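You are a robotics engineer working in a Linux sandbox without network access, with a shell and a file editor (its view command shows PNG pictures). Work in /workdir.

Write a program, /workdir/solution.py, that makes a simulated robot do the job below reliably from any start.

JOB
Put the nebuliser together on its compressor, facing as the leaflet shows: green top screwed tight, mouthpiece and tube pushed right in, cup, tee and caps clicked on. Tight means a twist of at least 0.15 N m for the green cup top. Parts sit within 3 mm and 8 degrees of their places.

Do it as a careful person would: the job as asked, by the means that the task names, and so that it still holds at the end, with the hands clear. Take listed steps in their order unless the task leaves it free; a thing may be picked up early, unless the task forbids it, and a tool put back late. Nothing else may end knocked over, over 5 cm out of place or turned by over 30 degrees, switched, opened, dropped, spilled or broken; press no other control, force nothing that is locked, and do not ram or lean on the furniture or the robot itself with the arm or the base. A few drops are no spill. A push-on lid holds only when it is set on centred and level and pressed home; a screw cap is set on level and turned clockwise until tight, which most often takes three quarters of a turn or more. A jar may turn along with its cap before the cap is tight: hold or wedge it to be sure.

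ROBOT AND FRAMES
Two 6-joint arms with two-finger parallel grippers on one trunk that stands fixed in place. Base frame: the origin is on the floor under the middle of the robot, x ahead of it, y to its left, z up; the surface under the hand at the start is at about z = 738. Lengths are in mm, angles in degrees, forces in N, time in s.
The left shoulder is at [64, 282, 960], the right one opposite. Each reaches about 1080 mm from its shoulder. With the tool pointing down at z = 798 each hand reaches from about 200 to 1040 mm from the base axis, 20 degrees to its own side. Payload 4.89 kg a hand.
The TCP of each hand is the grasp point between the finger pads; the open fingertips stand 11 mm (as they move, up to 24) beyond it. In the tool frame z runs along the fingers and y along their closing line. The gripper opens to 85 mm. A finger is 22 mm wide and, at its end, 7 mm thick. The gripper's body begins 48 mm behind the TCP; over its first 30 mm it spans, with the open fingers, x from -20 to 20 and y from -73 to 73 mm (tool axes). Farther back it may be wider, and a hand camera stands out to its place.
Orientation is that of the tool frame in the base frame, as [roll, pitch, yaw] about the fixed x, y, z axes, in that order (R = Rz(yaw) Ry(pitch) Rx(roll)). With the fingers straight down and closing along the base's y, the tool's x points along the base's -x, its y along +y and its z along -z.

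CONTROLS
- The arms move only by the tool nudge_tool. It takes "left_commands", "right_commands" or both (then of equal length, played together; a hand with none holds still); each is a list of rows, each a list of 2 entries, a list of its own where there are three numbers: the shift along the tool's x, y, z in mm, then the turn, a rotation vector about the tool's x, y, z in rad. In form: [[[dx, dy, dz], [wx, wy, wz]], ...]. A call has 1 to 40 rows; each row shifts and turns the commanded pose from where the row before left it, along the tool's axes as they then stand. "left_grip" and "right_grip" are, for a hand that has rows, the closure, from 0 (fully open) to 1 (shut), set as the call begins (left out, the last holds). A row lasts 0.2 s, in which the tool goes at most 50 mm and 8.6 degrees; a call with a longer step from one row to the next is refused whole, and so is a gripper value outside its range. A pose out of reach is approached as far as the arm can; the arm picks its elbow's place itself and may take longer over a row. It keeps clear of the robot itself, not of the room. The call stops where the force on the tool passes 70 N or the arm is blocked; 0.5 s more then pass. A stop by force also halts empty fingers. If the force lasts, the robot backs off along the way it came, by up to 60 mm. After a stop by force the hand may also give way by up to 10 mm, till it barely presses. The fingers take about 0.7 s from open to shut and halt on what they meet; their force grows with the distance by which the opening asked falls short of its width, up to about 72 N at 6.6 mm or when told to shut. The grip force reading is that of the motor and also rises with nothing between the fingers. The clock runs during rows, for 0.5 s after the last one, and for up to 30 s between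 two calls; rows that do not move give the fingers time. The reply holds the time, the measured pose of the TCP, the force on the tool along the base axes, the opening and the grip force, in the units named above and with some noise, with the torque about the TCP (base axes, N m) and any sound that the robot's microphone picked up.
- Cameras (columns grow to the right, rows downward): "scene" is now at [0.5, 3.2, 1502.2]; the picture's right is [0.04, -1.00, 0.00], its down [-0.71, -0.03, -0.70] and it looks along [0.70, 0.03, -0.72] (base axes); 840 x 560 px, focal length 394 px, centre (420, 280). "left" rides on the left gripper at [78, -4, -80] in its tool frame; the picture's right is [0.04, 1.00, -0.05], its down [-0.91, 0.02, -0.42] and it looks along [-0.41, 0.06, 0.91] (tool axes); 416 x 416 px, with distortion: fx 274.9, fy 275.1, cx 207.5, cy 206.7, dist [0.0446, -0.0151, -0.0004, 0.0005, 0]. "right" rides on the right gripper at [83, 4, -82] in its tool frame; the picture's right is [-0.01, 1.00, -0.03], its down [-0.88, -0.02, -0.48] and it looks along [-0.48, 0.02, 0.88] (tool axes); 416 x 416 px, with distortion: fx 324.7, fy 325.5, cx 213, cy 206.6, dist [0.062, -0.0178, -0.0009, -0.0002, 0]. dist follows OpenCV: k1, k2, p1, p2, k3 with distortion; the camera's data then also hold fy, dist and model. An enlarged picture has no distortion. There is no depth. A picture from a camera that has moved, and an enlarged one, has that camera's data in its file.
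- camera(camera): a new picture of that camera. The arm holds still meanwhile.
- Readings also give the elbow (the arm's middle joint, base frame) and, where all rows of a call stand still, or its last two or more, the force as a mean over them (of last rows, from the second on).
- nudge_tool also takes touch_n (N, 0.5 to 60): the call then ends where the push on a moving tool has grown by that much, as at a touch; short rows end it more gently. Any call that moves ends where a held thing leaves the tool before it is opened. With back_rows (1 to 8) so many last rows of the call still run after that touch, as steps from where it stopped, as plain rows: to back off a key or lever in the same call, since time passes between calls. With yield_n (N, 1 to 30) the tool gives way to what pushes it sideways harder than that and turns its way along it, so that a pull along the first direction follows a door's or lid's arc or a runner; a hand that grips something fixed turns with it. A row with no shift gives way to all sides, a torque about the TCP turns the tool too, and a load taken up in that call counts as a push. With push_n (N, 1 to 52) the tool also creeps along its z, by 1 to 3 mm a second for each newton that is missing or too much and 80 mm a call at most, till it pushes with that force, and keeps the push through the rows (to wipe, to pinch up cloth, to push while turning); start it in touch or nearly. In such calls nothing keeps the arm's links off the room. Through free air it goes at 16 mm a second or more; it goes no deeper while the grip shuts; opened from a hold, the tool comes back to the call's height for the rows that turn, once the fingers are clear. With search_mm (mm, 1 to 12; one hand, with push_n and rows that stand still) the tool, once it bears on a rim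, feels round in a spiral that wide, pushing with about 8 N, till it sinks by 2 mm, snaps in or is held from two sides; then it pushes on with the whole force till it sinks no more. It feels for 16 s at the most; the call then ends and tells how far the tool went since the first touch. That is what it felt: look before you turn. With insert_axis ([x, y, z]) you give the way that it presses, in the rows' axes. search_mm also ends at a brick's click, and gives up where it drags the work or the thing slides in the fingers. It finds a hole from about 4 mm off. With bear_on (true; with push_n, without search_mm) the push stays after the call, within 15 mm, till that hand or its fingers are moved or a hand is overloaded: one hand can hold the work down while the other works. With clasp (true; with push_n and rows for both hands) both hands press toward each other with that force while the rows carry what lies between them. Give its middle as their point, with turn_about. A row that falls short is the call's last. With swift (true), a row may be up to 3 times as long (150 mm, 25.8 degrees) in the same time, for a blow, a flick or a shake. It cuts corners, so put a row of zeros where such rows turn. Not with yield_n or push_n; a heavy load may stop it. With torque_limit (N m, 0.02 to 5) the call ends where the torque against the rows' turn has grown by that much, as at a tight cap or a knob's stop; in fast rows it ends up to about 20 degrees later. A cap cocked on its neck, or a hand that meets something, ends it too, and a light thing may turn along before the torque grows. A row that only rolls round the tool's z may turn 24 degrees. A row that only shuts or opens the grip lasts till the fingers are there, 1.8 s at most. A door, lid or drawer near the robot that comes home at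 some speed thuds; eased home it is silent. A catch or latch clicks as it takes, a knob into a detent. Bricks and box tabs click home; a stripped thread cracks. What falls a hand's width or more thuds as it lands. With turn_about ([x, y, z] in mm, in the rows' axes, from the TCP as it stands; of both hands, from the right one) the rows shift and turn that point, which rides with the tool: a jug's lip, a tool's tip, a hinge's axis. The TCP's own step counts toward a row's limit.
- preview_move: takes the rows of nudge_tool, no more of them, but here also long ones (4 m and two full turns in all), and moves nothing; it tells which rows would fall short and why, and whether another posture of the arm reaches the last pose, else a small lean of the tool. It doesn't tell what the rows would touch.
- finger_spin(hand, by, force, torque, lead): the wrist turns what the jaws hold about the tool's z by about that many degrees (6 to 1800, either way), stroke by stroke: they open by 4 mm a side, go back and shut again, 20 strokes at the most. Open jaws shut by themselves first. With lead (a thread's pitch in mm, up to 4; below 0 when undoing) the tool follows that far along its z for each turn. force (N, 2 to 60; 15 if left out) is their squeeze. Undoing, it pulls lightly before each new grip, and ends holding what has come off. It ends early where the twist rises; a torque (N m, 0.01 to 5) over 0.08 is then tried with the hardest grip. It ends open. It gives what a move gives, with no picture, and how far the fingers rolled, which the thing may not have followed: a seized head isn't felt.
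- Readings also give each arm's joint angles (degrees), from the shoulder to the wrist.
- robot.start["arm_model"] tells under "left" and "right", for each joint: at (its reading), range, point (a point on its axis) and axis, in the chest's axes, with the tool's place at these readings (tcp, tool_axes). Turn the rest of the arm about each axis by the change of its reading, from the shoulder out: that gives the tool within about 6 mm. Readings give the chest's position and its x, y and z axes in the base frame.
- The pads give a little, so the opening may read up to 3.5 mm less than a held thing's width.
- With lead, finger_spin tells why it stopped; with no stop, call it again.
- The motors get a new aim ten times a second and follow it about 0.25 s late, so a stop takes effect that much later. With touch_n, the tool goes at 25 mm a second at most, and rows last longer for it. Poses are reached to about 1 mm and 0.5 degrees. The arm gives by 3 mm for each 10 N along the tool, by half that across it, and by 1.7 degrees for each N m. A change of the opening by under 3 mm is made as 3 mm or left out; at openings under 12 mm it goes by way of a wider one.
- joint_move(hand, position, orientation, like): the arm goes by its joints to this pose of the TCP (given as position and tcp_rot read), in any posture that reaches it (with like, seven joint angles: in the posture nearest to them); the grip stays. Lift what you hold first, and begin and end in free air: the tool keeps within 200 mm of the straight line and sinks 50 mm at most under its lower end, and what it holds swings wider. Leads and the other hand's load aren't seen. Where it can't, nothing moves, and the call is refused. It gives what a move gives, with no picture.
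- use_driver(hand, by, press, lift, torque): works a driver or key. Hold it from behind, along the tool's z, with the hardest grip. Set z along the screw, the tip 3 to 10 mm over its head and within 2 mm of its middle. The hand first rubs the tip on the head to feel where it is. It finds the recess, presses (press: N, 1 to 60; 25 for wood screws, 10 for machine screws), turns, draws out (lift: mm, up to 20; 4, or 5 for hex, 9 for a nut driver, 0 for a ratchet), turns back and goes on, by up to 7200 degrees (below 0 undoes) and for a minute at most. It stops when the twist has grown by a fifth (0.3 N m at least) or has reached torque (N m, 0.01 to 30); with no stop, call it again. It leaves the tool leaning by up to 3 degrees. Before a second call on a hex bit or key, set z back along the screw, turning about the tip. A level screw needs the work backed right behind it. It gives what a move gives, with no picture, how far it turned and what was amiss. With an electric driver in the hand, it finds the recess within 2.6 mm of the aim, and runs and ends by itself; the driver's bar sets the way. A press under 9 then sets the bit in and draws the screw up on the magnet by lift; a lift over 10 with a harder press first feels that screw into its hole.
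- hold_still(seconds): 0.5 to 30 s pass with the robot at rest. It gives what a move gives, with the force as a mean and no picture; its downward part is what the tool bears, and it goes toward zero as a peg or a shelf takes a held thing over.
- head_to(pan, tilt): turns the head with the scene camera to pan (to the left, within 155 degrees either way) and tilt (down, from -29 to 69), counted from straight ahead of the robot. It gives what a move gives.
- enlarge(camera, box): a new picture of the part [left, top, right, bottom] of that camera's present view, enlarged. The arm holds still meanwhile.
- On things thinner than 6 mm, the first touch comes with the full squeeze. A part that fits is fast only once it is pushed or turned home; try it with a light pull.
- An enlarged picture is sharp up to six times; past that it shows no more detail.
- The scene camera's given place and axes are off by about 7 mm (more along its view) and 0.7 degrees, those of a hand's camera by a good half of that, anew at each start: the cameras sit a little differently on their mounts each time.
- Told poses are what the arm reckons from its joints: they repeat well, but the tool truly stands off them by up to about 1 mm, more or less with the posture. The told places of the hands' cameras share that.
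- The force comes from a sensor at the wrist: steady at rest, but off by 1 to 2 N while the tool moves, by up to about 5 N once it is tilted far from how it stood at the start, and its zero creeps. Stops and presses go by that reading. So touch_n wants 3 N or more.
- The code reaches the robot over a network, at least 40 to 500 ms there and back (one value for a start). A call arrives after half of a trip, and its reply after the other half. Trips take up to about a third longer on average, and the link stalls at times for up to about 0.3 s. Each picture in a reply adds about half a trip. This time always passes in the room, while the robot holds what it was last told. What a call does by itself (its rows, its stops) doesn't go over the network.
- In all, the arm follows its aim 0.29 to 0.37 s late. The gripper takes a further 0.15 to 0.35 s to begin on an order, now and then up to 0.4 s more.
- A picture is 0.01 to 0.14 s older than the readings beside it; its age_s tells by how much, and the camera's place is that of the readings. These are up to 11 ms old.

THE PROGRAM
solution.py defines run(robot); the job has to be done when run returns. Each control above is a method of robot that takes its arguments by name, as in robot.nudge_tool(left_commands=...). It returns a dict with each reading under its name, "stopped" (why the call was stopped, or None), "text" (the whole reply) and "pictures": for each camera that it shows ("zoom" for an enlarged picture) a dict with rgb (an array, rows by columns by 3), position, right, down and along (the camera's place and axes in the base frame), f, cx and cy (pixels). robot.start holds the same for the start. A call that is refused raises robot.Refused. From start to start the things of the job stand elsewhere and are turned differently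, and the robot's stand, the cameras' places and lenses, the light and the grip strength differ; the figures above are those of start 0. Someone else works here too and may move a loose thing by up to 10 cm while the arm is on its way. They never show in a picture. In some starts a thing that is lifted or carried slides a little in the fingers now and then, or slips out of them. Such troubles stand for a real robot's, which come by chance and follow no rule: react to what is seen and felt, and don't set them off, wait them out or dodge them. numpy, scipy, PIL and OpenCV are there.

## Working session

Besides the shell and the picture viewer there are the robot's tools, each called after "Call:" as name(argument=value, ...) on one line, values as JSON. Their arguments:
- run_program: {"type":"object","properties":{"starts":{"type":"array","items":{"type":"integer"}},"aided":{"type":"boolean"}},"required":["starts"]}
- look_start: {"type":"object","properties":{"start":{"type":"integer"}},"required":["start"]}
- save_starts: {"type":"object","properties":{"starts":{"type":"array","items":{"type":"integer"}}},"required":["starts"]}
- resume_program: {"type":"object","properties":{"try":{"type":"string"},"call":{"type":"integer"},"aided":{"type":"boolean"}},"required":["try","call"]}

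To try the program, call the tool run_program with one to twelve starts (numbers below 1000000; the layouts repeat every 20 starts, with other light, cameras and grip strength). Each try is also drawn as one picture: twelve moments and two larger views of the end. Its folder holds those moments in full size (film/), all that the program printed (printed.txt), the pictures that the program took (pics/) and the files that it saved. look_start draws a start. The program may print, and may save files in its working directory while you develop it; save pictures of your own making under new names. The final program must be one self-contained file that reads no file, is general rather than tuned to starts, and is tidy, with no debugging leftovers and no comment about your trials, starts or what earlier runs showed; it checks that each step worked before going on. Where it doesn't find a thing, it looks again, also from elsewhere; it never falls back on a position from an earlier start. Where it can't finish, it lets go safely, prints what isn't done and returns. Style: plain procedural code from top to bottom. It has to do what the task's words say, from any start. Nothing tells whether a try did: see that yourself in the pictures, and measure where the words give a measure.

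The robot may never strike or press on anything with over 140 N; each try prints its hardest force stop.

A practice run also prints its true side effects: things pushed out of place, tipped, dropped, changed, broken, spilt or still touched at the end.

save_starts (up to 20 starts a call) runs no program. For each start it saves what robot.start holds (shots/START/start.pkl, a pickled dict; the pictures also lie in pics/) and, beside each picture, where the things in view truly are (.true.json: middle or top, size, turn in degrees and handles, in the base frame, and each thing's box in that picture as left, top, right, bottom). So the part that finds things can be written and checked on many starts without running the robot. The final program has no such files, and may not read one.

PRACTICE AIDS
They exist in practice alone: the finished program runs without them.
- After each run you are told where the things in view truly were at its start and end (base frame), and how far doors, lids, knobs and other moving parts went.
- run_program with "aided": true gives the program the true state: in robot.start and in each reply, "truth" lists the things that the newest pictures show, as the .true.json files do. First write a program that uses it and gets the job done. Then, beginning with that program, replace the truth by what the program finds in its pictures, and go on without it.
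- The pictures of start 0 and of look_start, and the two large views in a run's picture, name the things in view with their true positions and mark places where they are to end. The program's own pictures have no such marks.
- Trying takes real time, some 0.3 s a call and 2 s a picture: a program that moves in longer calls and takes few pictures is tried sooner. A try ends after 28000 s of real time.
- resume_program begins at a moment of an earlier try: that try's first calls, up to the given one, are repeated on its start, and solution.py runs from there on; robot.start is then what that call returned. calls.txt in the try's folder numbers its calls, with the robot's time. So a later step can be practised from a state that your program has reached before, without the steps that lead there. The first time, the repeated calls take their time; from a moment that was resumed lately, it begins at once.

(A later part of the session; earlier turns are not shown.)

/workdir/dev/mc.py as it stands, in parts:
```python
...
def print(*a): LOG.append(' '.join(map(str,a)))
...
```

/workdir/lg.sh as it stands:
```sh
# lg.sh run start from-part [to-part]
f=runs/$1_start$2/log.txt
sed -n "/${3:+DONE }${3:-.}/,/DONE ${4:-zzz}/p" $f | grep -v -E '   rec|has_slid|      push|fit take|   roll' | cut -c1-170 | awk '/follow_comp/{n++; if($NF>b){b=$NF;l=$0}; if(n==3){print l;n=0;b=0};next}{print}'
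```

Call:
run_program(starts=[276,61016,281,282,270,279,278,283,287,277,272,274])

```text
start 276: the program ran to its end; ended at 1195 s after 1113 calls; force stops 0; side effects: none; picture: runs/036_start276/film.png
truly, at the start (base frame, mm): nebuliser compressor middle [667.0, -128.0, 785.0], turned -8.0 degrees; felt filter middle [758.0, 147.0, 751.0], turned 49.0 degrees; blue jet baffle middle [841.0, -41.0, 762.0], turned -127.0 degrees; mouthpiece middle [779.0, -196.0, 753.0], turned -102.0 degrees; ribbed tube middle [746.0, -315.0, 753.0], turned 86.0 degrees; filter cover middle [463.0, -64.0, 753.0], turned 69.0 degrees; nebuliser cup middle [702.0, 58.0, 760.0], turned -109.0 degrees; green cup top middle [624.0, 172.0, 759.0], turned 80.0 degrees; white tee piece middle [602.0, 293.0, 769.0], turned -175.0 degrees; orange valve cap middle [669.0, -242.0, 747.0], turned -103.0 degrees; drying rack middle [658.0, -355.0, 749.0], turned -79.0 degrees; nebuliser leaflet middle [975.0, -76.0, 879.0], turned -93.0 degrees
truly, at the end (base frame, mm): nebuliser compressor middle [666.0, -129.0, 785.0], turned -10.0 degrees; felt filter middle [730.0, -107.0, 819.0], turned 24.0 degrees; blue jet baffle middle [642.0, -130.0, 855.0], turned -137.0 degrees; mouthpiece middle [597.0, -121.0, 907.0], turned -10.0 degrees; ribbed tube middle [711.0, -141.0, 907.0], turned -10.0 degrees; filter cover middle [729.0, -106.0, 821.0], turned -12.0 degrees; nebuliser cup middle [642.0, -129.0, 841.0], turned -133.0 degrees; green cup top middle [642.0, -129.0, 874.0], turned -20.0 degrees; white tee piece middle [642.0, -129.0, 905.0], turned 170.0 degrees; orange valve cap middle [642.0, -129.0, 931.0], turned -127.0 degrees
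cup: the cup slipped out of the fingers
The nebuliser is put together.

start 61016: the program ran to its end; ended at 1424 s after 1061 calls; force stops 0; side effects: none; picture: runs/036_start61016/film.png
truly, at the start (base frame, mm): nebuliser compressor middle [667.0, -128.0, 785.0], turned -8.0 degrees; felt filter middle [758.0, 147.0, 751.0], turned 49.0 degrees; blue jet baffle middle [841.0, -41.0, 762.0], turned -127.0 degrees; mouthpiece middle [780.0, -195.0, 753.0], turned -102.0 degrees; ribbed tube middle [746.0, -315.0, 753.0], turned 86.0 degrees; filter cover middle [463.0, -64.0, 753.0], turned 69.0 degrees; nebuliser cup middle [702.0, 58.0, 760.0], turned -109.0 degrees; green cup top middle [624.0, 172.0, 759.0], turned 80.0 degrees; white tee piece middle [602.0, 293.0, 769.0], turned -175.0 degrees; orange valve cap middle [669.0, -242.0, 747.0], turned -103.0 degrees; drying rack middle [658.0, -355.0, 749.0], turned -79.0 degrees
truly, at the end (base frame, mm): nebuliser compressor middle [666.0, -130.0, 785.0], turned -11.0 degrees; felt filter middle [730.0, -108.0, 819.0], turned 23.0 degrees; blue jet baffle middle [642.0, -129.0, 855.0], turned -137.0 degrees; mouthpiece middle [598.0, -121.0, 907.0], turned -11.0 degrees; ribbed tube middle [711.0, -143.0, 907.0], turned -11.0 degrees; filter cover middle [730.0, -108.0, 821.0], turned -13.0 degrees; nebuliser cup middle [642.0, -129.0, 841.0], turned -41.0 degrees; green cup top middle [642.0, -129.0, 874.0], turned -17.0 degrees; white tee piece middle [642.0, -129.0, 905.0], turned 169.0 degrees; orange valve cap middle [642.0, -129.0, 931.0], turned -129.0 degrees
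The nebuliser is put together.

start 281: the program ran to its end; ended at 1226 s after 1128 calls; force stops 0; side effects: none; picture: runs/036_start281/film.png
truly, at the start (base frame, mm): nebuliser compressor middle [636.0, -14.0, 795.0], turned -98.0 degrees; felt filter middle [474.0, -253.0, 760.0], turned 64.0 degrees; blue jet baffle middle [434.0, 100.0, 772.0], turned -17.0 degrees; mouthpiece middle [486.0, -133.0, 762.0], turned 138.0 degrees; ribbed tube middle [591.0, -374.0, 763.0], turned -34.0 degrees; filter cover middle [638.0, -148.0, 762.0], turned 89.0 degrees; nebuliser cup middle [752.0, 131.0, 769.0], turned 1.0 degrees; green cup top middle [439.0, 295.0, 769.0], turned -26.0 degrees; white tee piece middle [648.0, 196.0, 779.0], turned -62.0 degrees; orange valve cap middle [561.0, 225.0, 756.0], turned 163.0 degrees; drying rack middle [689.0, -263.0, 758.0], turned 102.0 degrees; nebuliser leaflet middle [910.0, -52.0, 889.0], turned -92.0 degrees
truly, at the end (base frame, mm): nebuliser compressor middle [638.0, -14.0, 795.0], turned -104.0 degrees; mouthpiece middle [651.0, 55.0, 919.0], turned -105.0 degrees; ribbed tube middle [622.0, -59.0, 919.0], turned -104.0 degrees; filter cover middle [656.0, -80.0, 831.0], turned 77.0 degrees; nebuliser cup middle [640.0, 10.0, 852.0], turned 133.0 degrees; green cup top middle [640.0, 10.0, 885.0], turned 79.0 degrees; white tee piece middle [640.0, 10.0, 917.0], turned -104.0 degrees; orange valve cap middle [640.0, 10.0, 943.0], turned 132.0 degrees
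The nebuliser is put together.

start 282: the program ran to its end; ended at 1345 s after 1175 calls; force stops 0; side effects: none; picture: runs/036_start282/film.png
truly, at the start (base frame, mm): nebuliser compressor middle [647.0, -8.0, 791.0], turned 143.0 degrees; felt filter middle [587.0, -193.0, 754.0], turned -42.0 degrees; blue jet baffle middle [506.0, 406.0, 767.0], turned -29.0 degrees; mouthpiece middle [708.0, -247.0, 762.0], turned -95.0 degrees; ribbed tube middle [863.0, -150.0, 757.0], turned 151.0 degrees; filter cover middle [879.0, 36.0, 756.0], turned -10.0 degrees; nebuliser cup middle [527.0, 139.0, 769.0], turned -82.0 degrees; green cup top middle [541.0, 256.0, 763.0], turned 28.0 degrees; white tee piece middle [660.0, 212.0, 758.0], turned -58.0 degrees; orange valve cap middle [859.0, 242.0, 749.0], turned -176.0 degrees; drying rack middle [736.0, -281.0, 751.0], turned -95.0 degrees
truly, at the end (base frame, mm): nebuliser compressor middle [649.0, -6.0, 791.0], turned 143.0 degrees; blue jet baffle middle [672.0, -18.0, 870.0], turned -60.0 degrees; mouthpiece middle [713.0, -49.0, 927.0], turned 143.0 degrees; ribbed tube middle [610.0, 29.0, 927.0], turned 143.0 degrees; filter cover middle [574.0, 3.0, 831.0], turned -37.0 degrees; nebuliser cup middle [672.0, -18.0, 854.0], turned -82.0 degrees; green cup top middle [672.0, -18.0, 890.0], turned -145.0 degrees; white tee piece middle [672.0, -18.0, 925.0], turned 143.0 degrees; orange valve cap middle [672.0, -18.0, 954.0], turned 162.0 degrees
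baffle: the baffle did not slide onto its seat
tee: the tee slipped out of the fingers
The nebuliser is put together.

start 270: the program ran to its end; ended at 1551 s after 1255 calls; force stops 0; side effects: none; picture: runs/036_start270/film.png
truly, at the start (base frame, mm): nebuliser compressor middle [680.0, -77.0, 785.0], turned -4.0 degrees; felt filter middle [522.0, -287.0, 748.0], turned -129.0 degrees; blue jet baffle middle [532.0, 102.0, 761.0], turned 121.0 degrees; mouthpiece middle [664.0, -305.0, 751.0], turned -83.0 degrees; ribbed tube middle [902.0, -173.0, 751.0], turned -107.0 degrees; filter cover middle [809.0, -152.0, 750.0], turned 145.0 degrees; nebuliser cup middle [587.0, 126.0, 758.0], turned -179.0 degrees; green cup top middle [653.0, 392.0, 757.0], turned 130.0 degrees; white tee piece middle [828.0, 108.0, 752.0], turned 159.0 degrees; orange valve cap middle [700.0, 240.0, 744.0], turned -147.0 degrees; drying rack middle [715.0, -389.0, 746.0], turned -59.0 degrees
truly, at the end (base frame, mm): nebuliser compressor middle [680.0, -77.0, 785.0], turned -4.0 degrees; blue jet baffle middle [654.0, -80.0, 863.0], turned 116.0 degrees; mouthpiece middle [604.0, -76.0, 919.0], turned -4.0 degrees; ribbed tube middle [731.0, -85.0, 920.0], turned -4.0 degrees; filter cover middle [747.0, -45.0, 825.0], turned 176.0 degrees; nebuliser cup middle [654.0, -80.0, 847.0], turned -19.0 degrees; green cup top middle [654.0, -80.0, 883.0], turned -57.0 degrees; white tee piece middle [654.0, -80.0, 917.0], turned -4.0 degrees; orange valve cap middle [654.0, -80.0, 945.0], turned -119.0 degrees
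cup: the cup slid in the fingers
cap: the cap is not where it was
The nebuliser is put together.

start 279: the program ran to its end; ended at 1218 s after 1110 calls; force stops 0; side effects: none; picture: runs/036_start279/film.png
truly, at the start (base frame, mm): nebuliser compressor middle [640.0, 49.0, 780.0], turned -98.0 degrees; felt filter middle [826.0, 23.0, 744.0], turned -115.0 degrees; blue jet baffle middle [498.0, 135.0, 757.0], turned -167.0 degrees; mouthpiece middle [655.0, -259.0, 747.0], turned -88.0 degrees; ribbed tube middle [793.0, -68.0, 747.0], turned 26.0 degrees; filter cover middle [900.0, -216.0, 746.0], turned 170.0 degrees; nebuliser cup middle [774.0, 278.0, 754.0], turned -124.0 degrees; green cup top middle [606.0, 345.0, 753.0], turned -139.0 degrees; white tee piece middle [817.0, 206.0, 749.0], turned 8.0 degrees; orange valve cap middle [675.0, 391.0, 740.0], turned 152.0 degrees; drying rack middle [730.0, -247.0, 742.0], turned -106.0 degrees
truly, at the end (base frame, mm): nebuliser compressor middle [640.0, 49.0, 780.0], turned -97.0 degrees; blue jet baffle middle [639.0, 74.0, 853.0], turned -173.0 degrees; mouthpiece middle [645.0, 121.0, 906.0], turned -98.0 degrees; ribbed tube middle [629.0, 2.0, 906.0], turned -98.0 degrees; filter cover middle [667.0, -16.0, 817.0], turned -97.0 degrees; nebuliser cup middle [639.0, 74.0, 838.0], turned -173.0 degrees; green cup top middle [639.0, 74.0, 872.0], turned -25.0 degrees; white tee piece middle [639.0, 74.0, 904.0], turned -98.0 degrees; orange valve cap middle [639.0, 74.0, 931.0], turned 116.0 degrees
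The nebuliser is put together.

start 278: the program ran to its end; ended at 1445 s after 1216 calls; force stops 0; side effects: none; picture: runs/036_start278/film.png
truly, at the start (base frame, mm): nebuliser compressor middle [777.0, -66.0, 784.0], turned 177.0 degrees; felt filter middle [581.0, 193.0, 748.0], turned 127.0 degrees; blue jet baffle middle [690.0, 137.0, 760.0], turned 173.0 degrees; mouthpiece middle [753.0, -279.0, 755.0], turned -33.0 degrees; ribbed tube middle [885.0, -356.0, 751.0], turned 52.0 degrees; filter cover middle [685.0, -360.0, 750.0], turned 115.0 degrees; nebuliser cup middle [799.0, 453.0, 757.0], turned -115.0 degrees; green cup top middle [570.0, -286.0, 757.0], turned -32.0 degrees; white tee piece middle [740.0, 93.0, 752.0], turned -105.0 degrees; orange valve cap middle [890.0, 125.0, 744.0], turned -53.0 degrees; drying rack middle [806.0, -253.0, 746.0], turned -95.0 degrees
truly, at the end (base frame, mm): nebuliser compressor middle [774.0, -62.0, 784.0], turned 178.0 degrees; felt filter middle [710.0, -96.0, 821.0], turned 125.0 degrees; blue jet baffle middle [800.0, -58.0, 860.0], turned 153.0 degrees; mouthpiece middle [848.0, -60.0, 916.0], turned 178.0 degrees; ribbed tube middle [724.0, -56.0, 916.0], turned 178.0 degrees; filter cover middle [710.0, -96.0, 823.0], turned 178.0 degrees; nebuliser cup middle [799.0, -58.0, 845.0], turned 168.0 degrees; green cup top middle [799.0, -58.0, 880.0], turned -149.0 degrees; white tee piece middle [799.0, -58.0, 913.0], turned 178.0 degrees; orange valve cap middle [799.0, -58.0, 941.0], turned -22.0 degrees
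cup: the cup did not slide onto its seat
cap: the fingers got no hold of the cap
The nebuliser is put together.

start 283: the program ran to its end; ended at 1349 s after 1141 calls; force stops 0; side effects: none; picture: runs/036_start283/film.png
truly, at the start (base frame, mm): nebuliser compressor middle [709.0, 54.0, 792.0], turned 107.0 degrees; felt filter middle [762.0, 352.0, 755.0], turned 63.0 degrees; blue jet baffle middle [483.0, 100.0, 768.0], turned -85.0 degrees; mouthpiece middle [703.0, -116.0, 760.0], turned -136.0 degrees; ribbed tube middle [878.0, -236.0, 758.0], turned 106.0 degrees; filter cover middle [670.0, 412.0, 757.0], turned -89.0 degrees; nebuliser cup middle [435.0, 212.0, 765.0], turned 16.0 degrees; green cup top middle [686.0, 279.0, 764.0], turned 96.0 degrees; white tee piece middle [794.0, 293.0, 759.0], turned -102.0 degrees; orange valve cap middle [559.0, 122.0, 751.0], turned 7.0 degrees; drying rack middle [685.0, -220.0, 753.0], turned -57.0 degrees
truly, at the end (base frame, mm): nebuliser compressor middle [710.0, 54.0, 792.0], turned 107.0 degrees; felt filter middle [656.0, 105.0, 829.0], turned 34.0 degrees; blue jet baffle middle [721.0, 31.0, 869.0], turned -83.0 degrees; mouthpiece middle [736.0, -17.0, 924.0], turned 107.0 degrees; ribbed tube middle [700.0, 104.0, 924.0], turned 106.0 degrees; filter cover middle [657.0, 105.0, 831.0], turned -73.0 degrees; nebuliser cup middle [722.0, 31.0, 853.0], turned -23.0 degrees; green cup top middle [722.0, 31.0, 889.0], turned -56.0 degrees; white tee piece middle [722.0, 31.0, 922.0], turned -73.0 degrees; orange valve cap middle [722.0, 31.0, 951.0], turned 11.0 degrees
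The nebuliser is put together.

start 287: the program ran to its end; ended at 1737 s after 1199 calls; force stops 0; side effects: none; picture: runs/036_start287/film.png
truly, at the start (base frame, mm): nebuliser compressor middle [636.0, -124.0, 794.0], turned -75.0 degrees; felt filter middle [645.0, 229.0, 757.0], turned 58.0 degrees; blue jet baffle middle [762.0, 302.0, 770.0], turned 85.0 degrees; mouthpiece middle [694.0, -347.0, 759.0], turned -70.0 degrees; ribbed tube middle [852.0, -433.0, 765.0], turned -180.0 degrees; filter cover middle [604.0, -418.0, 759.0], turned -79.0 degrees; nebuliser cup middle [652.0, 287.0, 766.0], turned -25.0 degrees; green cup top middle [644.0, 44.0, 766.0], turned 76.0 degrees; white tee piece middle [756.0, 72.0, 761.0], turned -31.0 degrees; orange valve cap middle [644.0, -260.0, 753.0], turned -73.0 degrees; drying rack middle [804.0, -398.0, 755.0], turned -38.0 degrees
truly, at the end (base frame, mm): nebuliser compressor middle [634.0, -125.0, 794.0], turned -74.0 degrees; felt filter middle [687.0, -177.0, 831.0], turned -10.0 degrees; blue jet baffle middle [622.0, -101.0, 871.0], turned 13.0 degrees; mouthpiece middle [609.0, -54.0, 927.0], turned -74.0 degrees; ribbed tube middle [643.0, -175.0, 927.0], turned -74.0 degrees; filter cover middle [686.0, -177.0, 833.0], turned -73.0 degrees; nebuliser cup middle [622.0, -102.0, 855.0], turned -33.0 degrees; green cup top middle [622.0, -102.0, 891.0], turned -176.0 degrees; white tee piece middle [622.0, -102.0, 925.0], turned -74.0 degrees; orange valve cap middle [622.0, -102.0, 953.0], turned -146.0 degrees
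tee: the tee slipped out of the fingers
The nebuliser is put together.

start 277: the program ran to its end; ended at 1788 s after 1106 calls; force stops 0; side effects: none; picture: runs/036_start277/film.png
truly, at the start (base frame, mm): nebuliser compressor middle [685.0, 6.0, 794.0], turned 124.0 degrees; felt filter middle [857.0, 82.0, 759.0], turned 54.0 degrees; blue jet baffle middle [845.0, 133.0, 771.0], turned 112.0 degrees; mouthpiece middle [833.0, -57.0, 761.0], turned 83.0 degrees; ribbed tube middle [912.0, -176.0, 762.0], turned 51.0 degrees; filter cover middle [492.0, -2.0, 761.0], turned -145.0 degrees; nebuliser cup middle [710.0, 444.0, 768.0], turned 177.0 degrees; green cup top middle [566.0, 153.0, 768.0], turned 45.0 degrees; white tee piece middle [655.0, 226.0, 763.0], turned 65.0 degrees; orange valve cap middle [754.0, 258.0, 755.0], turned -163.0 degrees; drying rack middle [774.0, -216.0, 757.0], turned -81.0 degrees
truly, at the end (base frame, mm): nebuliser compressor middle [686.0, 7.0, 794.0], turned 124.0 degrees; blue jet baffle middle [703.0, -10.0, 868.0], turned 86.0 degrees; mouthpiece middle [730.0, -50.0, 921.0], turned 124.0 degrees; ribbed tube middle [662.0, 50.0, 921.0], turned 124.0 degrees; filter cover middle [623.0, 39.0, 832.0], turned -57.0 degrees; nebuliser cup middle [703.0, -11.0, 853.0], turned -161.0 degrees; green cup top middle [703.0, -11.0, 887.0], turned 128.0 degrees; white tee piece middle [703.0, -11.0, 919.0], turned 124.0 degrees; orange valve cap middle [703.0, -11.0, 946.0], turned 171.0 degrees
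The nebuliser is put together.

start 272: the program ran to its end; ended at 1542 s after 1284 calls; force stops 0; side effects: none; picture: runs/036_start272/film.png
truly, at the start (base frame, mm): nebuliser compressor middle [693.0, -54.0, 790.0], turned -90.0 degrees; felt filter middle [894.0, -49.0, 752.0], turned -169.0 degrees; blue jet baffle middle [595.0, 83.0, 765.0], turned -54.0 degrees; mouthpiece middle [666.0, -333.0, 760.0], turned -81.0 degrees; ribbed tube middle [776.0, -242.0, 759.0], turned 36.0 degrees; filter cover middle [843.0, -171.0, 755.0], turned -80.0 degrees; nebuliser cup middle [711.0, 217.0, 762.0], turned -178.0 degrees; green cup top middle [513.0, -19.0, 762.0], turned -24.0 degrees; white tee piece middle [847.0, 180.0, 757.0], turned -5.0 degrees; orange valve cap middle [665.0, 114.0, 748.0], turned 157.0 degrees; drying rack middle [683.0, -281.0, 750.0], turned -57.0 degrees; nebuliser leaflet middle [1025.0, -92.0, 869.0], turned -93.0 degrees
truly, at the end (base frame, mm): nebuliser compressor middle [692.0, -54.0, 790.0], turned -89.0 degrees; felt filter middle [729.0, -117.0, 827.0], turned -168.0 degrees; blue jet baffle middle [686.0, -28.0, 866.0], turned -52.0 degrees; mouthpiece middle [686.0, 21.0, 922.0], turned -89.0 degrees; ribbed tube middle [688.0, -105.0, 922.0], turned -89.0 degrees; filter cover middle [729.0, -117.0, 829.0], turned -88.0 degrees; nebuliser cup middle [687.0, -29.0, 851.0], turned 156.0 degrees; green cup top middle [687.0, -29.0, 886.0], turned 51.0 degrees; white tee piece middle [687.0, -29.0, 920.0], turned -89.0 degrees; orange valve cap middle [687.0, -29.0, 948.0], turned 159.0 degrees
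mouthpiece: the mouthpiece is not right home
The nebuliser is put together.

start 274: the program ran to its end; ended at 1436 s after 1172 calls; force stops 0; side effects: none; picture: runs/036_start274/film.png
truly, at the start (base frame, mm): nebuliser compressor middle [615.0, 40.0, 788.0], turned -80.0 degrees; felt filter middle [768.0, -40.0, 751.0], turned -88.0 degrees; blue jet baffle middle [420.0, 209.0, 764.0], turned 165.0 degrees; mouthpiece middle [690.0, -113.0, 759.0], turned 5.0 degrees; ribbed tube middle [827.0, -249.0, 754.0], turned 50.0 degrees; filter cover middle [550.0, -143.0, 753.0], turned 2.0 degrees; nebuliser cup middle [721.0, 168.0, 761.0], turned -93.0 degrees; green cup top middle [535.0, 418.0, 761.0], turned 57.0 degrees; white tee piece middle [701.0, 279.0, 756.0], turned -129.0 degrees; orange valve cap middle [622.0, 215.0, 747.0], turned -89.0 degrees; drying rack middle [710.0, -162.0, 749.0], turned -57.0 degrees
truly, at the end (base frame, mm): nebuliser compressor middle [533.0, 47.0, 788.0], turned -84.0 degrees; blue jet baffle middle [525.0, 72.0, 863.0], turned 157.0 degrees; mouthpiece middle [520.0, 120.0, 918.0], turned -84.0 degrees; ribbed tube middle [535.0, -3.0, 919.0], turned -83.0 degrees; filter cover middle [576.0, -11.0, 826.0], turned 94.0 degrees; nebuliser cup middle [526.0, 72.0, 848.0], turned -24.0 degrees; green cup top middle [526.0, 72.0, 883.0], turned 90.0 degrees; white tee piece middle [526.0, 72.0, 916.0], turned -84.0 degrees; orange valve cap middle [526.0, 72.0, 944.0], turned -127.0 degrees
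filter: the compressor is not measured well
The nebuliser is put together.
```

```bash
cd /workdir && cat dev/p[0-9]_*.py > keep/src036.py
cat > /tmp/v41.py <<'E'
import cv2,glob,numpy as np,sys
ims=[]
for d in sorted(glob.glob('/workdir/runs/%s_*'%sys.argv[1])):
    fs=sorted(glob.glob(d+'/film/*.png'))
    a,b=[cv2.imread(f,0) for f in (fs[0],fs[11])]
    im=np.dstack([a,b,b])[40:330,250:670].copy(); cv2.putText(im,d.split('_')[-1],(2,14),0,.5,(0,255,255),1); ims.append(im)
while len(ims)%4: ims.append(ims[0]*0)
cv2.imwrite('/tmp/v41.png',np.vstack([np.hstack(ims[i:i+4]) for i in range(0,len(ims),4)]))
print([f.split('/')[-1] for f in fs])
E
python /tmp/v41.py 036
echo == 282; sh lg.sh 036 282 cup baffle | head -40; echo == 278; sh lg.sh 036 278 cover cup | head -50
```

```text
['00_0s.png', '01_49s.png', '02_84s.png', '03_140s.png', '04_228s.png', '05_352s.png', '06_486s.png', '07_666s.png', '08_822s.png', '09_1012s.png', '10_1185s.png', '11_1424s.png']
== 282
DONE cup 418 435.2 
  plan 421 baffle seat left lean 6>6 tip [ 0.2 -0.2 36.7] room 8.0
  grip baffle -0.2 22.2
   fit follow_compressor compressor d [0.1 0.2 0. ] [0.  0.  0.1] 0.70 
  adv 473 7 short 3.4 F 10.4 aside 1.7
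  adv 475 14 short 3.3 F 16.0 aside 3.5
   ! 479 the left tool went since the first touch: [-2.6, 0.6, -0.1] | stopped in row 5 (left hand): it sank and bears again, or is held from two sides; the commanded pos
  adv 484 14 short 2.9 F 14.2 aside 2.3
baffle: the baffle did not slide onto its seat
  adv 504 2.5 short 2.4 F 5.5 aside 2.1
  plan 527 baffle seat left lean 0>0 tip [-0.  -0.  35.5] room 8.0
  grip baffle 0.3 22.6
   fit follow_compressor compressor d [-0.3 -0.2  0. ] [ 0.  0. -0.] 0.71 
  adv 581 7 short 0.9 F 8.2 aside 1.6
   fit follow_compressor compressor d [ 0.4  0.3 -0. ] [-0.  0.  0.] 0.73 
   fit inspect baffle d [-0.1  0.2  0.1] [-0.   0.1  0.1] 0.72 [ 0.  -0.2 -0. ] ax [-0.1 -0. ] yaw 0.1
   fit inspect baffle d [0.  0.2 1.1] [-0.   0.1  0.2] 0.72 [ 0.  -0.3 -0. ] ax [-0.1 -0. ] yaw -0.0
   fit inspect baffle d [0.4 0.  1.1] [-0.3  0.1  0.2] 0.72 [-0.  -0.5 -0.1] ax [-0.   0.2] yaw 0.1
DONE baffle 595 621.1 
== 278
DONE cover 342 371.7 
  plan cup True none 0.1s
  plan cup False none 0.2s
  plan 345 cup transfer left lean 12>13 tip [ 0.  -7.3 27.9] room 5.9
  grip cup 0.1 30.1
  adv 375 2.5 short -0.5 F 3.5 aside 0.6
  plan cup True none 0.1s
  plan 391 cup transfer left lean 52>38 tip [ 0.  -4.7 20.4] room 8.0
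  grip cup -0.3 29.5
  adv 424 2.5 short -0.1 F 5.7 aside 0.8
  plan 441 cup seat right lean 0>0 tip [-0.  -0.  20.8] room 8.0
  grip cup -0.3 29.6
   fit follow_compressor compressor d [0.1 0.8 0. ] [-0.   0.   0.2] 0.73 
  adv 471 7 short 12.4 F 7.2 aside 5.1
  adv 480 14 short 4.9 F 15.4 aside 2.9
   ! 484 the right tool went since the first touch: [-3.6, 4.5, 0.1]
  adv 487 14 short 4.7 F 15.7 aside 4.2
cup: the cup did not slide onto its seat
  adv 510 2.5 short -0.2 F 6.0 aside 3.4
  plan 533 cup seat right lean 0>0 tip [-0.  -0.  18.8] room 8.0
  grip cup -1.1 24.6
   fit follow_compressor compressor d [-4.2  3.9 -0. ] [0.  0.  2.2] 0.73 
  adv 570 7 short 0.8 F 8.3 aside 1.8
   ! 591 heard: snap
  adv 591 57 short 1.0 F 40.6 aside 5.5
   ! 595 stopped in row 1 (right hand): the held thing left the tool; the commanded pose is now the measured one
   fit follow_compressor compressor d [-0.2 -0.  -0. ] [ 0.  -0.  -0.1] 0.71 
   fit inspect cup d [-0.1 -0.2  0.2] [ 0.2 -0.3 -0.5] 0.63 [-0.2 -0.1 -0.2] ax [0.4 0.2] yaw 30.7
   fit inspect cup d [ 0.  -0.2  1.1] [ 0.3 -0.3 -0.3] 0.63 [-0.2 -0.1 -0.1] ax [0.4 0.2] yaw 30.5
   fit inspect cup d [-0.4 -0.1  1.1] [ 0.7 -0.5 -0.1] 0.63 [-0.4 -0.1 -0.2] ax [0.6 0.3] yaw 30.1
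DONE cup 607 680.2 
```

View /tmp/v41.png

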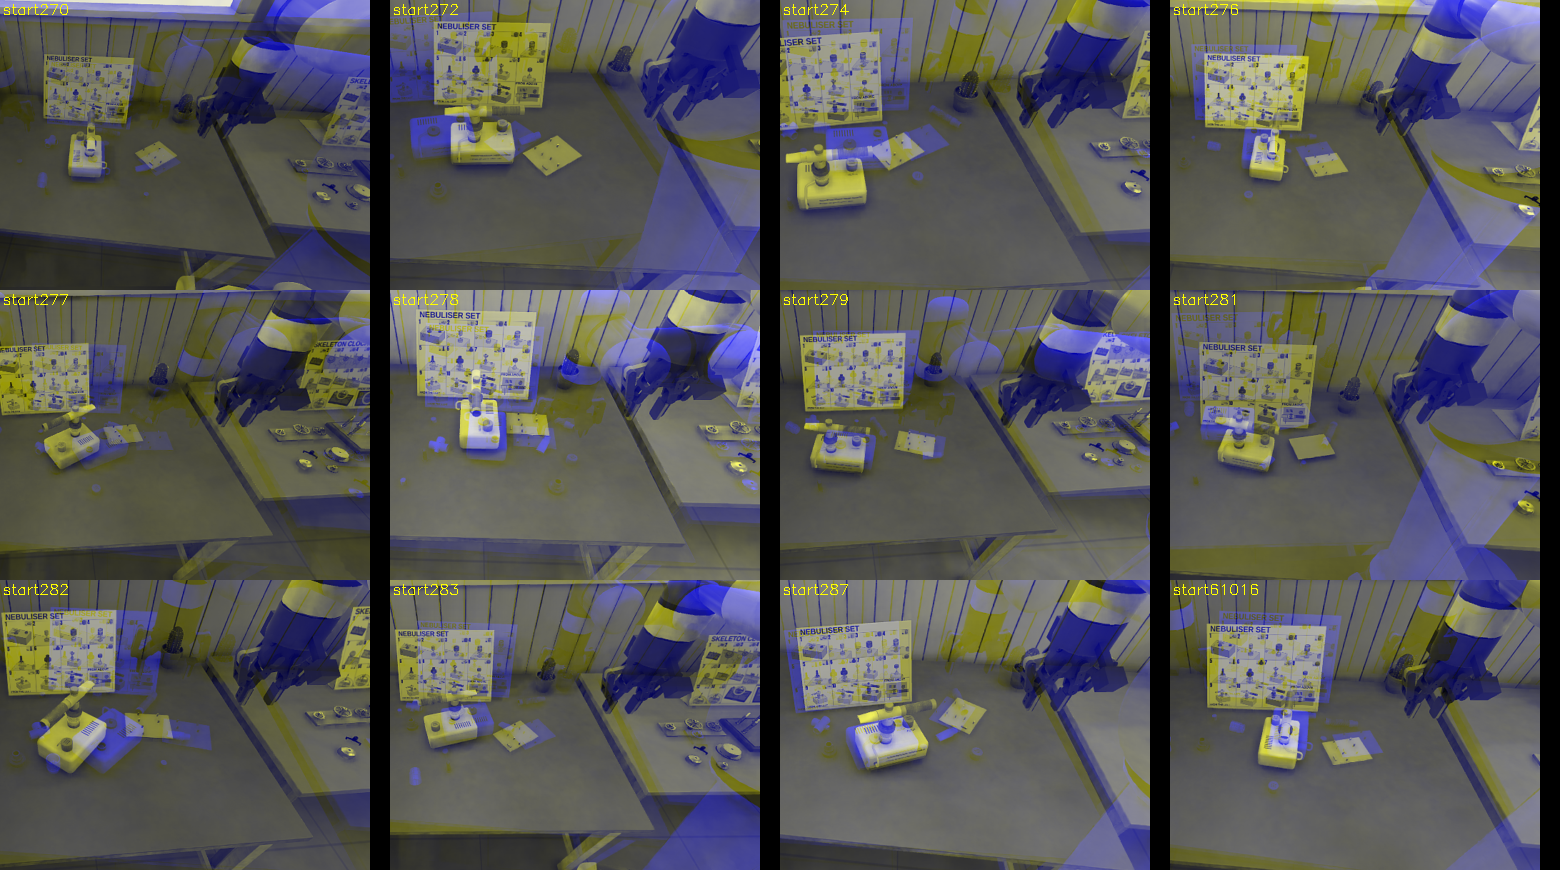

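```bash
cd /workdir && sed -i 's/(fs\[0\],fs\[11\])/(fs[1],fs[11])/; s/\[40:330,250:670\]/[10:240,150:510]/' /tmp/v41.py && python /tmp/v41.py 036 >/dev/null
echo == 278; sh lg.sh 036 278 tee cap | grep -v inspect| head -30; echo == 270; sh lg.sh 036 270 tee cap | grep -v inspect | head -30;  grep -n "take cap\|rec cap" runs/036_start270/log.txt runs/036_start278/log.txt| cut -c1-170; echo == 272; sh lg.sh 036 272 cap mouthpiece | head -40
```

```text
== 278
DONE tee 878 1033.1 
  plan 881 cap seat left lean 12>12 tip [ 0.5 -0.1  4.1] room 8.0
cap: the fingers got no hold of the cap
  plan 919 cap seat left lean 12>12 tip [ 0.6 -1.   4.1] room 8.0
  grip cap -0.7 29.2
   fit follow_compressor compressor d [-0.3 -0.   0. ] [-0.   0.   0.3] 0.59 
  adv 956 7 short -0.2 F 8.0 aside 0.5
   ! 973 heard: snap
  adv 973 57 short -0.6 F 13.9 aside 2.7
   ! 977 stopped in row 3 (left hand): the held thing left the tool; the commanded pose is now the measured one
   fit follow_compressor compressor d [0.2 0.1 0. ] [-0.   0.   0.1] 0.60 
DONE cap 988 1157.9 
== 270
DONE tee 920 1138.5 
  plan 923 cap seat left lean 0>0 tip [-0.   0.   1.8] room 8.0
cap: the cap is not where it was
  plan 951 cap seat left lean 0>0 tip [-0.   0.   1.8] room 8.0
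  grip cap -0.2 30.2
   fit follow_compressor compressor d [ 0.1  0.1 -0. ] [-0. -0. -0.] 0.68 
  adv 991 7 short 0.2 F 8.3 aside 2.1
   ! 1010 heard: snap
  adv 1010 57 short -1.6 F 24.6 aside 0.6
   ! 1013 stopped in row 1 (left hand): the held thing left the tool; the commanded pose is now the measured one
   fit follow_compressor compressor d [0.1 0.  0. ] [ 0.  -0.   0.1] 0.73 
DONE cap 1025 1260.1 
runs/036_start270/log.txt:5:   rec cap scene 1 [702. 232. 737.] -> [709.8 236.7 744.2] (0, 0) 0.73 col 0.73 0.1s
runs/036_start270/log.txt:6:   rec cap scene 1 [722. 242. 737.] -> [709.8 236.7 744.2] (0, 0) 0.73 col 0.73 0.1s
runs/036_start270/log.txt:7:   rec cap scene 1 [ 530. -290.  737.] -> [ 537.3 -293.1  744.2] (0, -1) 0.16 col 0.08 0.1s
runs/036_start270/log.txt:8:   rec cap left 2 [710. 237. 737.] -> [700.3 240.3 744.2] (2, -1) 0.81 col 0.80 0.2s
runs/036_start270/log.txt:121:   rec cap scene 1 [700. 240. 738.] -> [709.6 236.6 744.2] (0, 0) 0.73 col 0.73 0.1s
runs/036_start270/log.txt:265:   fit take cap d [ 0.  -0.1 -0. ] [-0. -0.  0.] 0.02 
runs/036_start270/log.txt:267:   rec cap scene 1 [730. 196. 737.] -> [738.9 194.3 744.2] (0, 0) 0.73 col 0.76 0.1s
runs/036_start270/log.txt:268:   rec cap scene 1 [752. 194. 737.] -> [738.9 194.3 744.2] (0, 0) 0.73 col 0.76 0.1s
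runs/036_start270/log.txt:269:   rec cap scene 1 [730. 174. 737.] -> [732.4 192.7 749.4] (90, -81) 0.67 col 0.68 0.1s
runs/036_start270/log.txt:270:   rec cap left 2 [739. 194. 737.] -> [728.9 197.8 744.3] (2, -1) 0.81 col 0.82 0.2s
runs/036_start270/log.txt:274:   fit take cap d [-0.3  0.1 -0. ] [-0.   0.   0.2] 0.81 
runs/036_start270/log.txt:276:   fit take cap d [ 0.1 -0.7 -0. ] [0.  0.  0.1] 0.81 
runs/036_start278/log.txt:5:   rec cap scene 1 [890. 124. 737.] -> [900.5 124.4 743.8] (0, 0) 0.75 col 0.68 0.1s
runs/036_start278/log.txt:6:   rec cap scene 1 [912. 124. 737.] -> [900.4 124.3 743.8] (0, 0) 0.75 col 0.68 0.1s
runs/036_start278/log.txt:7:   rec cap scene 1 [582. 192. 737.] -> [591.6 195.2 743.8] (0, 0) 0.17 col 0.09 0.1s
runs/036_start278/log.txt:8:   rec cap left 2 [900. 124. 737.] -> [891.1 124.6 743.5] (3, -1) 0.77 col 0.84 0.2s
runs/036_start278/log.txt:137:   rec cap scene 1 [891. 125. 737.] -> [900.8 124.3 743.5] (0, 0) 0.75 col 0.68 0.1s
runs/036_start278/log.txt:255:   fit take cap d [ 0. -0. -0.] [ 0.  -0.   0.1] 0.78 
runs/036_start278/log.txt:257:   rec cap scene 1 [808. 146. 737.] -> [817.5 148.7 743.8] (0, 0) 0.75 col 0.66 0.1s
runs/036_start278/log.txt:258:   rec cap scene 1 [826. 158. 737.] -> [817.5 148.7 743.8] (0, 0) 0.75 col 0.66 0.1s
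runs/036_start278/log.txt:259:   rec cap left 2 [817. 149. 737.] -> [809.1 148.8 742.6] (2, -1) 0.79 col 0.72 0.2s
runs/036_start278/log.txt:263:   fit take cap d [-0.9 -0.2  0.2] [ 0. -0.  0.] 0.79 
runs/036_start278/log.txt:265:   fit take cap d [ 0.1  0.4 -0. ] [ 0. -0.  0.] 0.78 
== 272
DONE cap 910 1093.6 
  plan 913 mouthpiece seat left lean 19>16 tip [-1.3 -4.5 24.8] room 8.0
  grip mouthpiece 0.2 38.8
   fit follow_compressor compressor d [-0.2 -0.4 -0. ] [ 0.  -0.   0.1] 0.71 
  grip tee -0.5 39.4
  brace right [-0.71  0.   -0.71] [-0.4  0.3  0. ]
  adv 985 22 short 3.5 F 26.0 aside 1.4
  adv 986 28 short 4.0 F 29.0 aside 1.9
  adv 997 52 short 3.2 F 53.5 aside 1.8
   fit follow_compressor compressor d [-0.7 -0.4  0. ] [-0.   0.   0.1] 0.68 
   fit inspect mouthpiece d [-1.1  5.4 -0.2] [ 0.8 -1.   0.1] 0.76 [0.1 0.4 5.5] ax [-0.2 -0.6] yaw -1.0
   fit inspect mouthpiece d [-0.1  0.7 -0.4] [ 0.8 -1.   0.1] 0.76 [0.1 0.4 5.5] ax [-0.2 -0.6] yaw -1.0
   fit inspect mouthpiece d [-0.8  0.6 -1.5] [ 1.6 -0.9  0. ] 0.77 [0.3 0.9 5.4] ax [-0.4 -1.1] yaw -1.0
mouthpiece: the mouthpiece is not right home
  plan 1051 mouthpiece seat left lean 1>1 tip [-0.  -7.5 40.3] room 8.0
  grip mouthpiece 0.5 34.5
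  grip tee -0.8 39.2
  brace right [-0.87  0.17 -0.47] [ 0.3 -2.7  0.7]
  adv 1088 22 short -0.7 F 23.1 aside 3.2
  adv 1092 28 short -0.1 F 28.8 aside 3.2
  adv 1104 52 short -0.8 F 53.5 aside 2.8
   fit follow_compressor compressor d [-0.3 -0.1  0. ] [-0.  -0.   0.3] 0.72 
   fit inspect mouthpiece d [-0.  -0.1 -0.1] [-0.2 -0.1 -0.2] 0.72 [-0.   0.2 -0.1] ax [0.2 0.2] yaw -0.6
   fit inspect mouthpiece d [-0.1  0.2 -0.1] [-0.2 -0.1 -0.2] 0.72 [-0.   0.2 -0.1] ax [0.2 0.2] yaw -0.6
   fit inspect mouthpiece d [ 0.6  0.4 -0.6] [1.  0.4 0.6] 0.75 [ 0.4  1.9 -0. ] ax [-0.1 -1.3] yaw -0.2
DONE mouthpiece 1153 1378.5 
```

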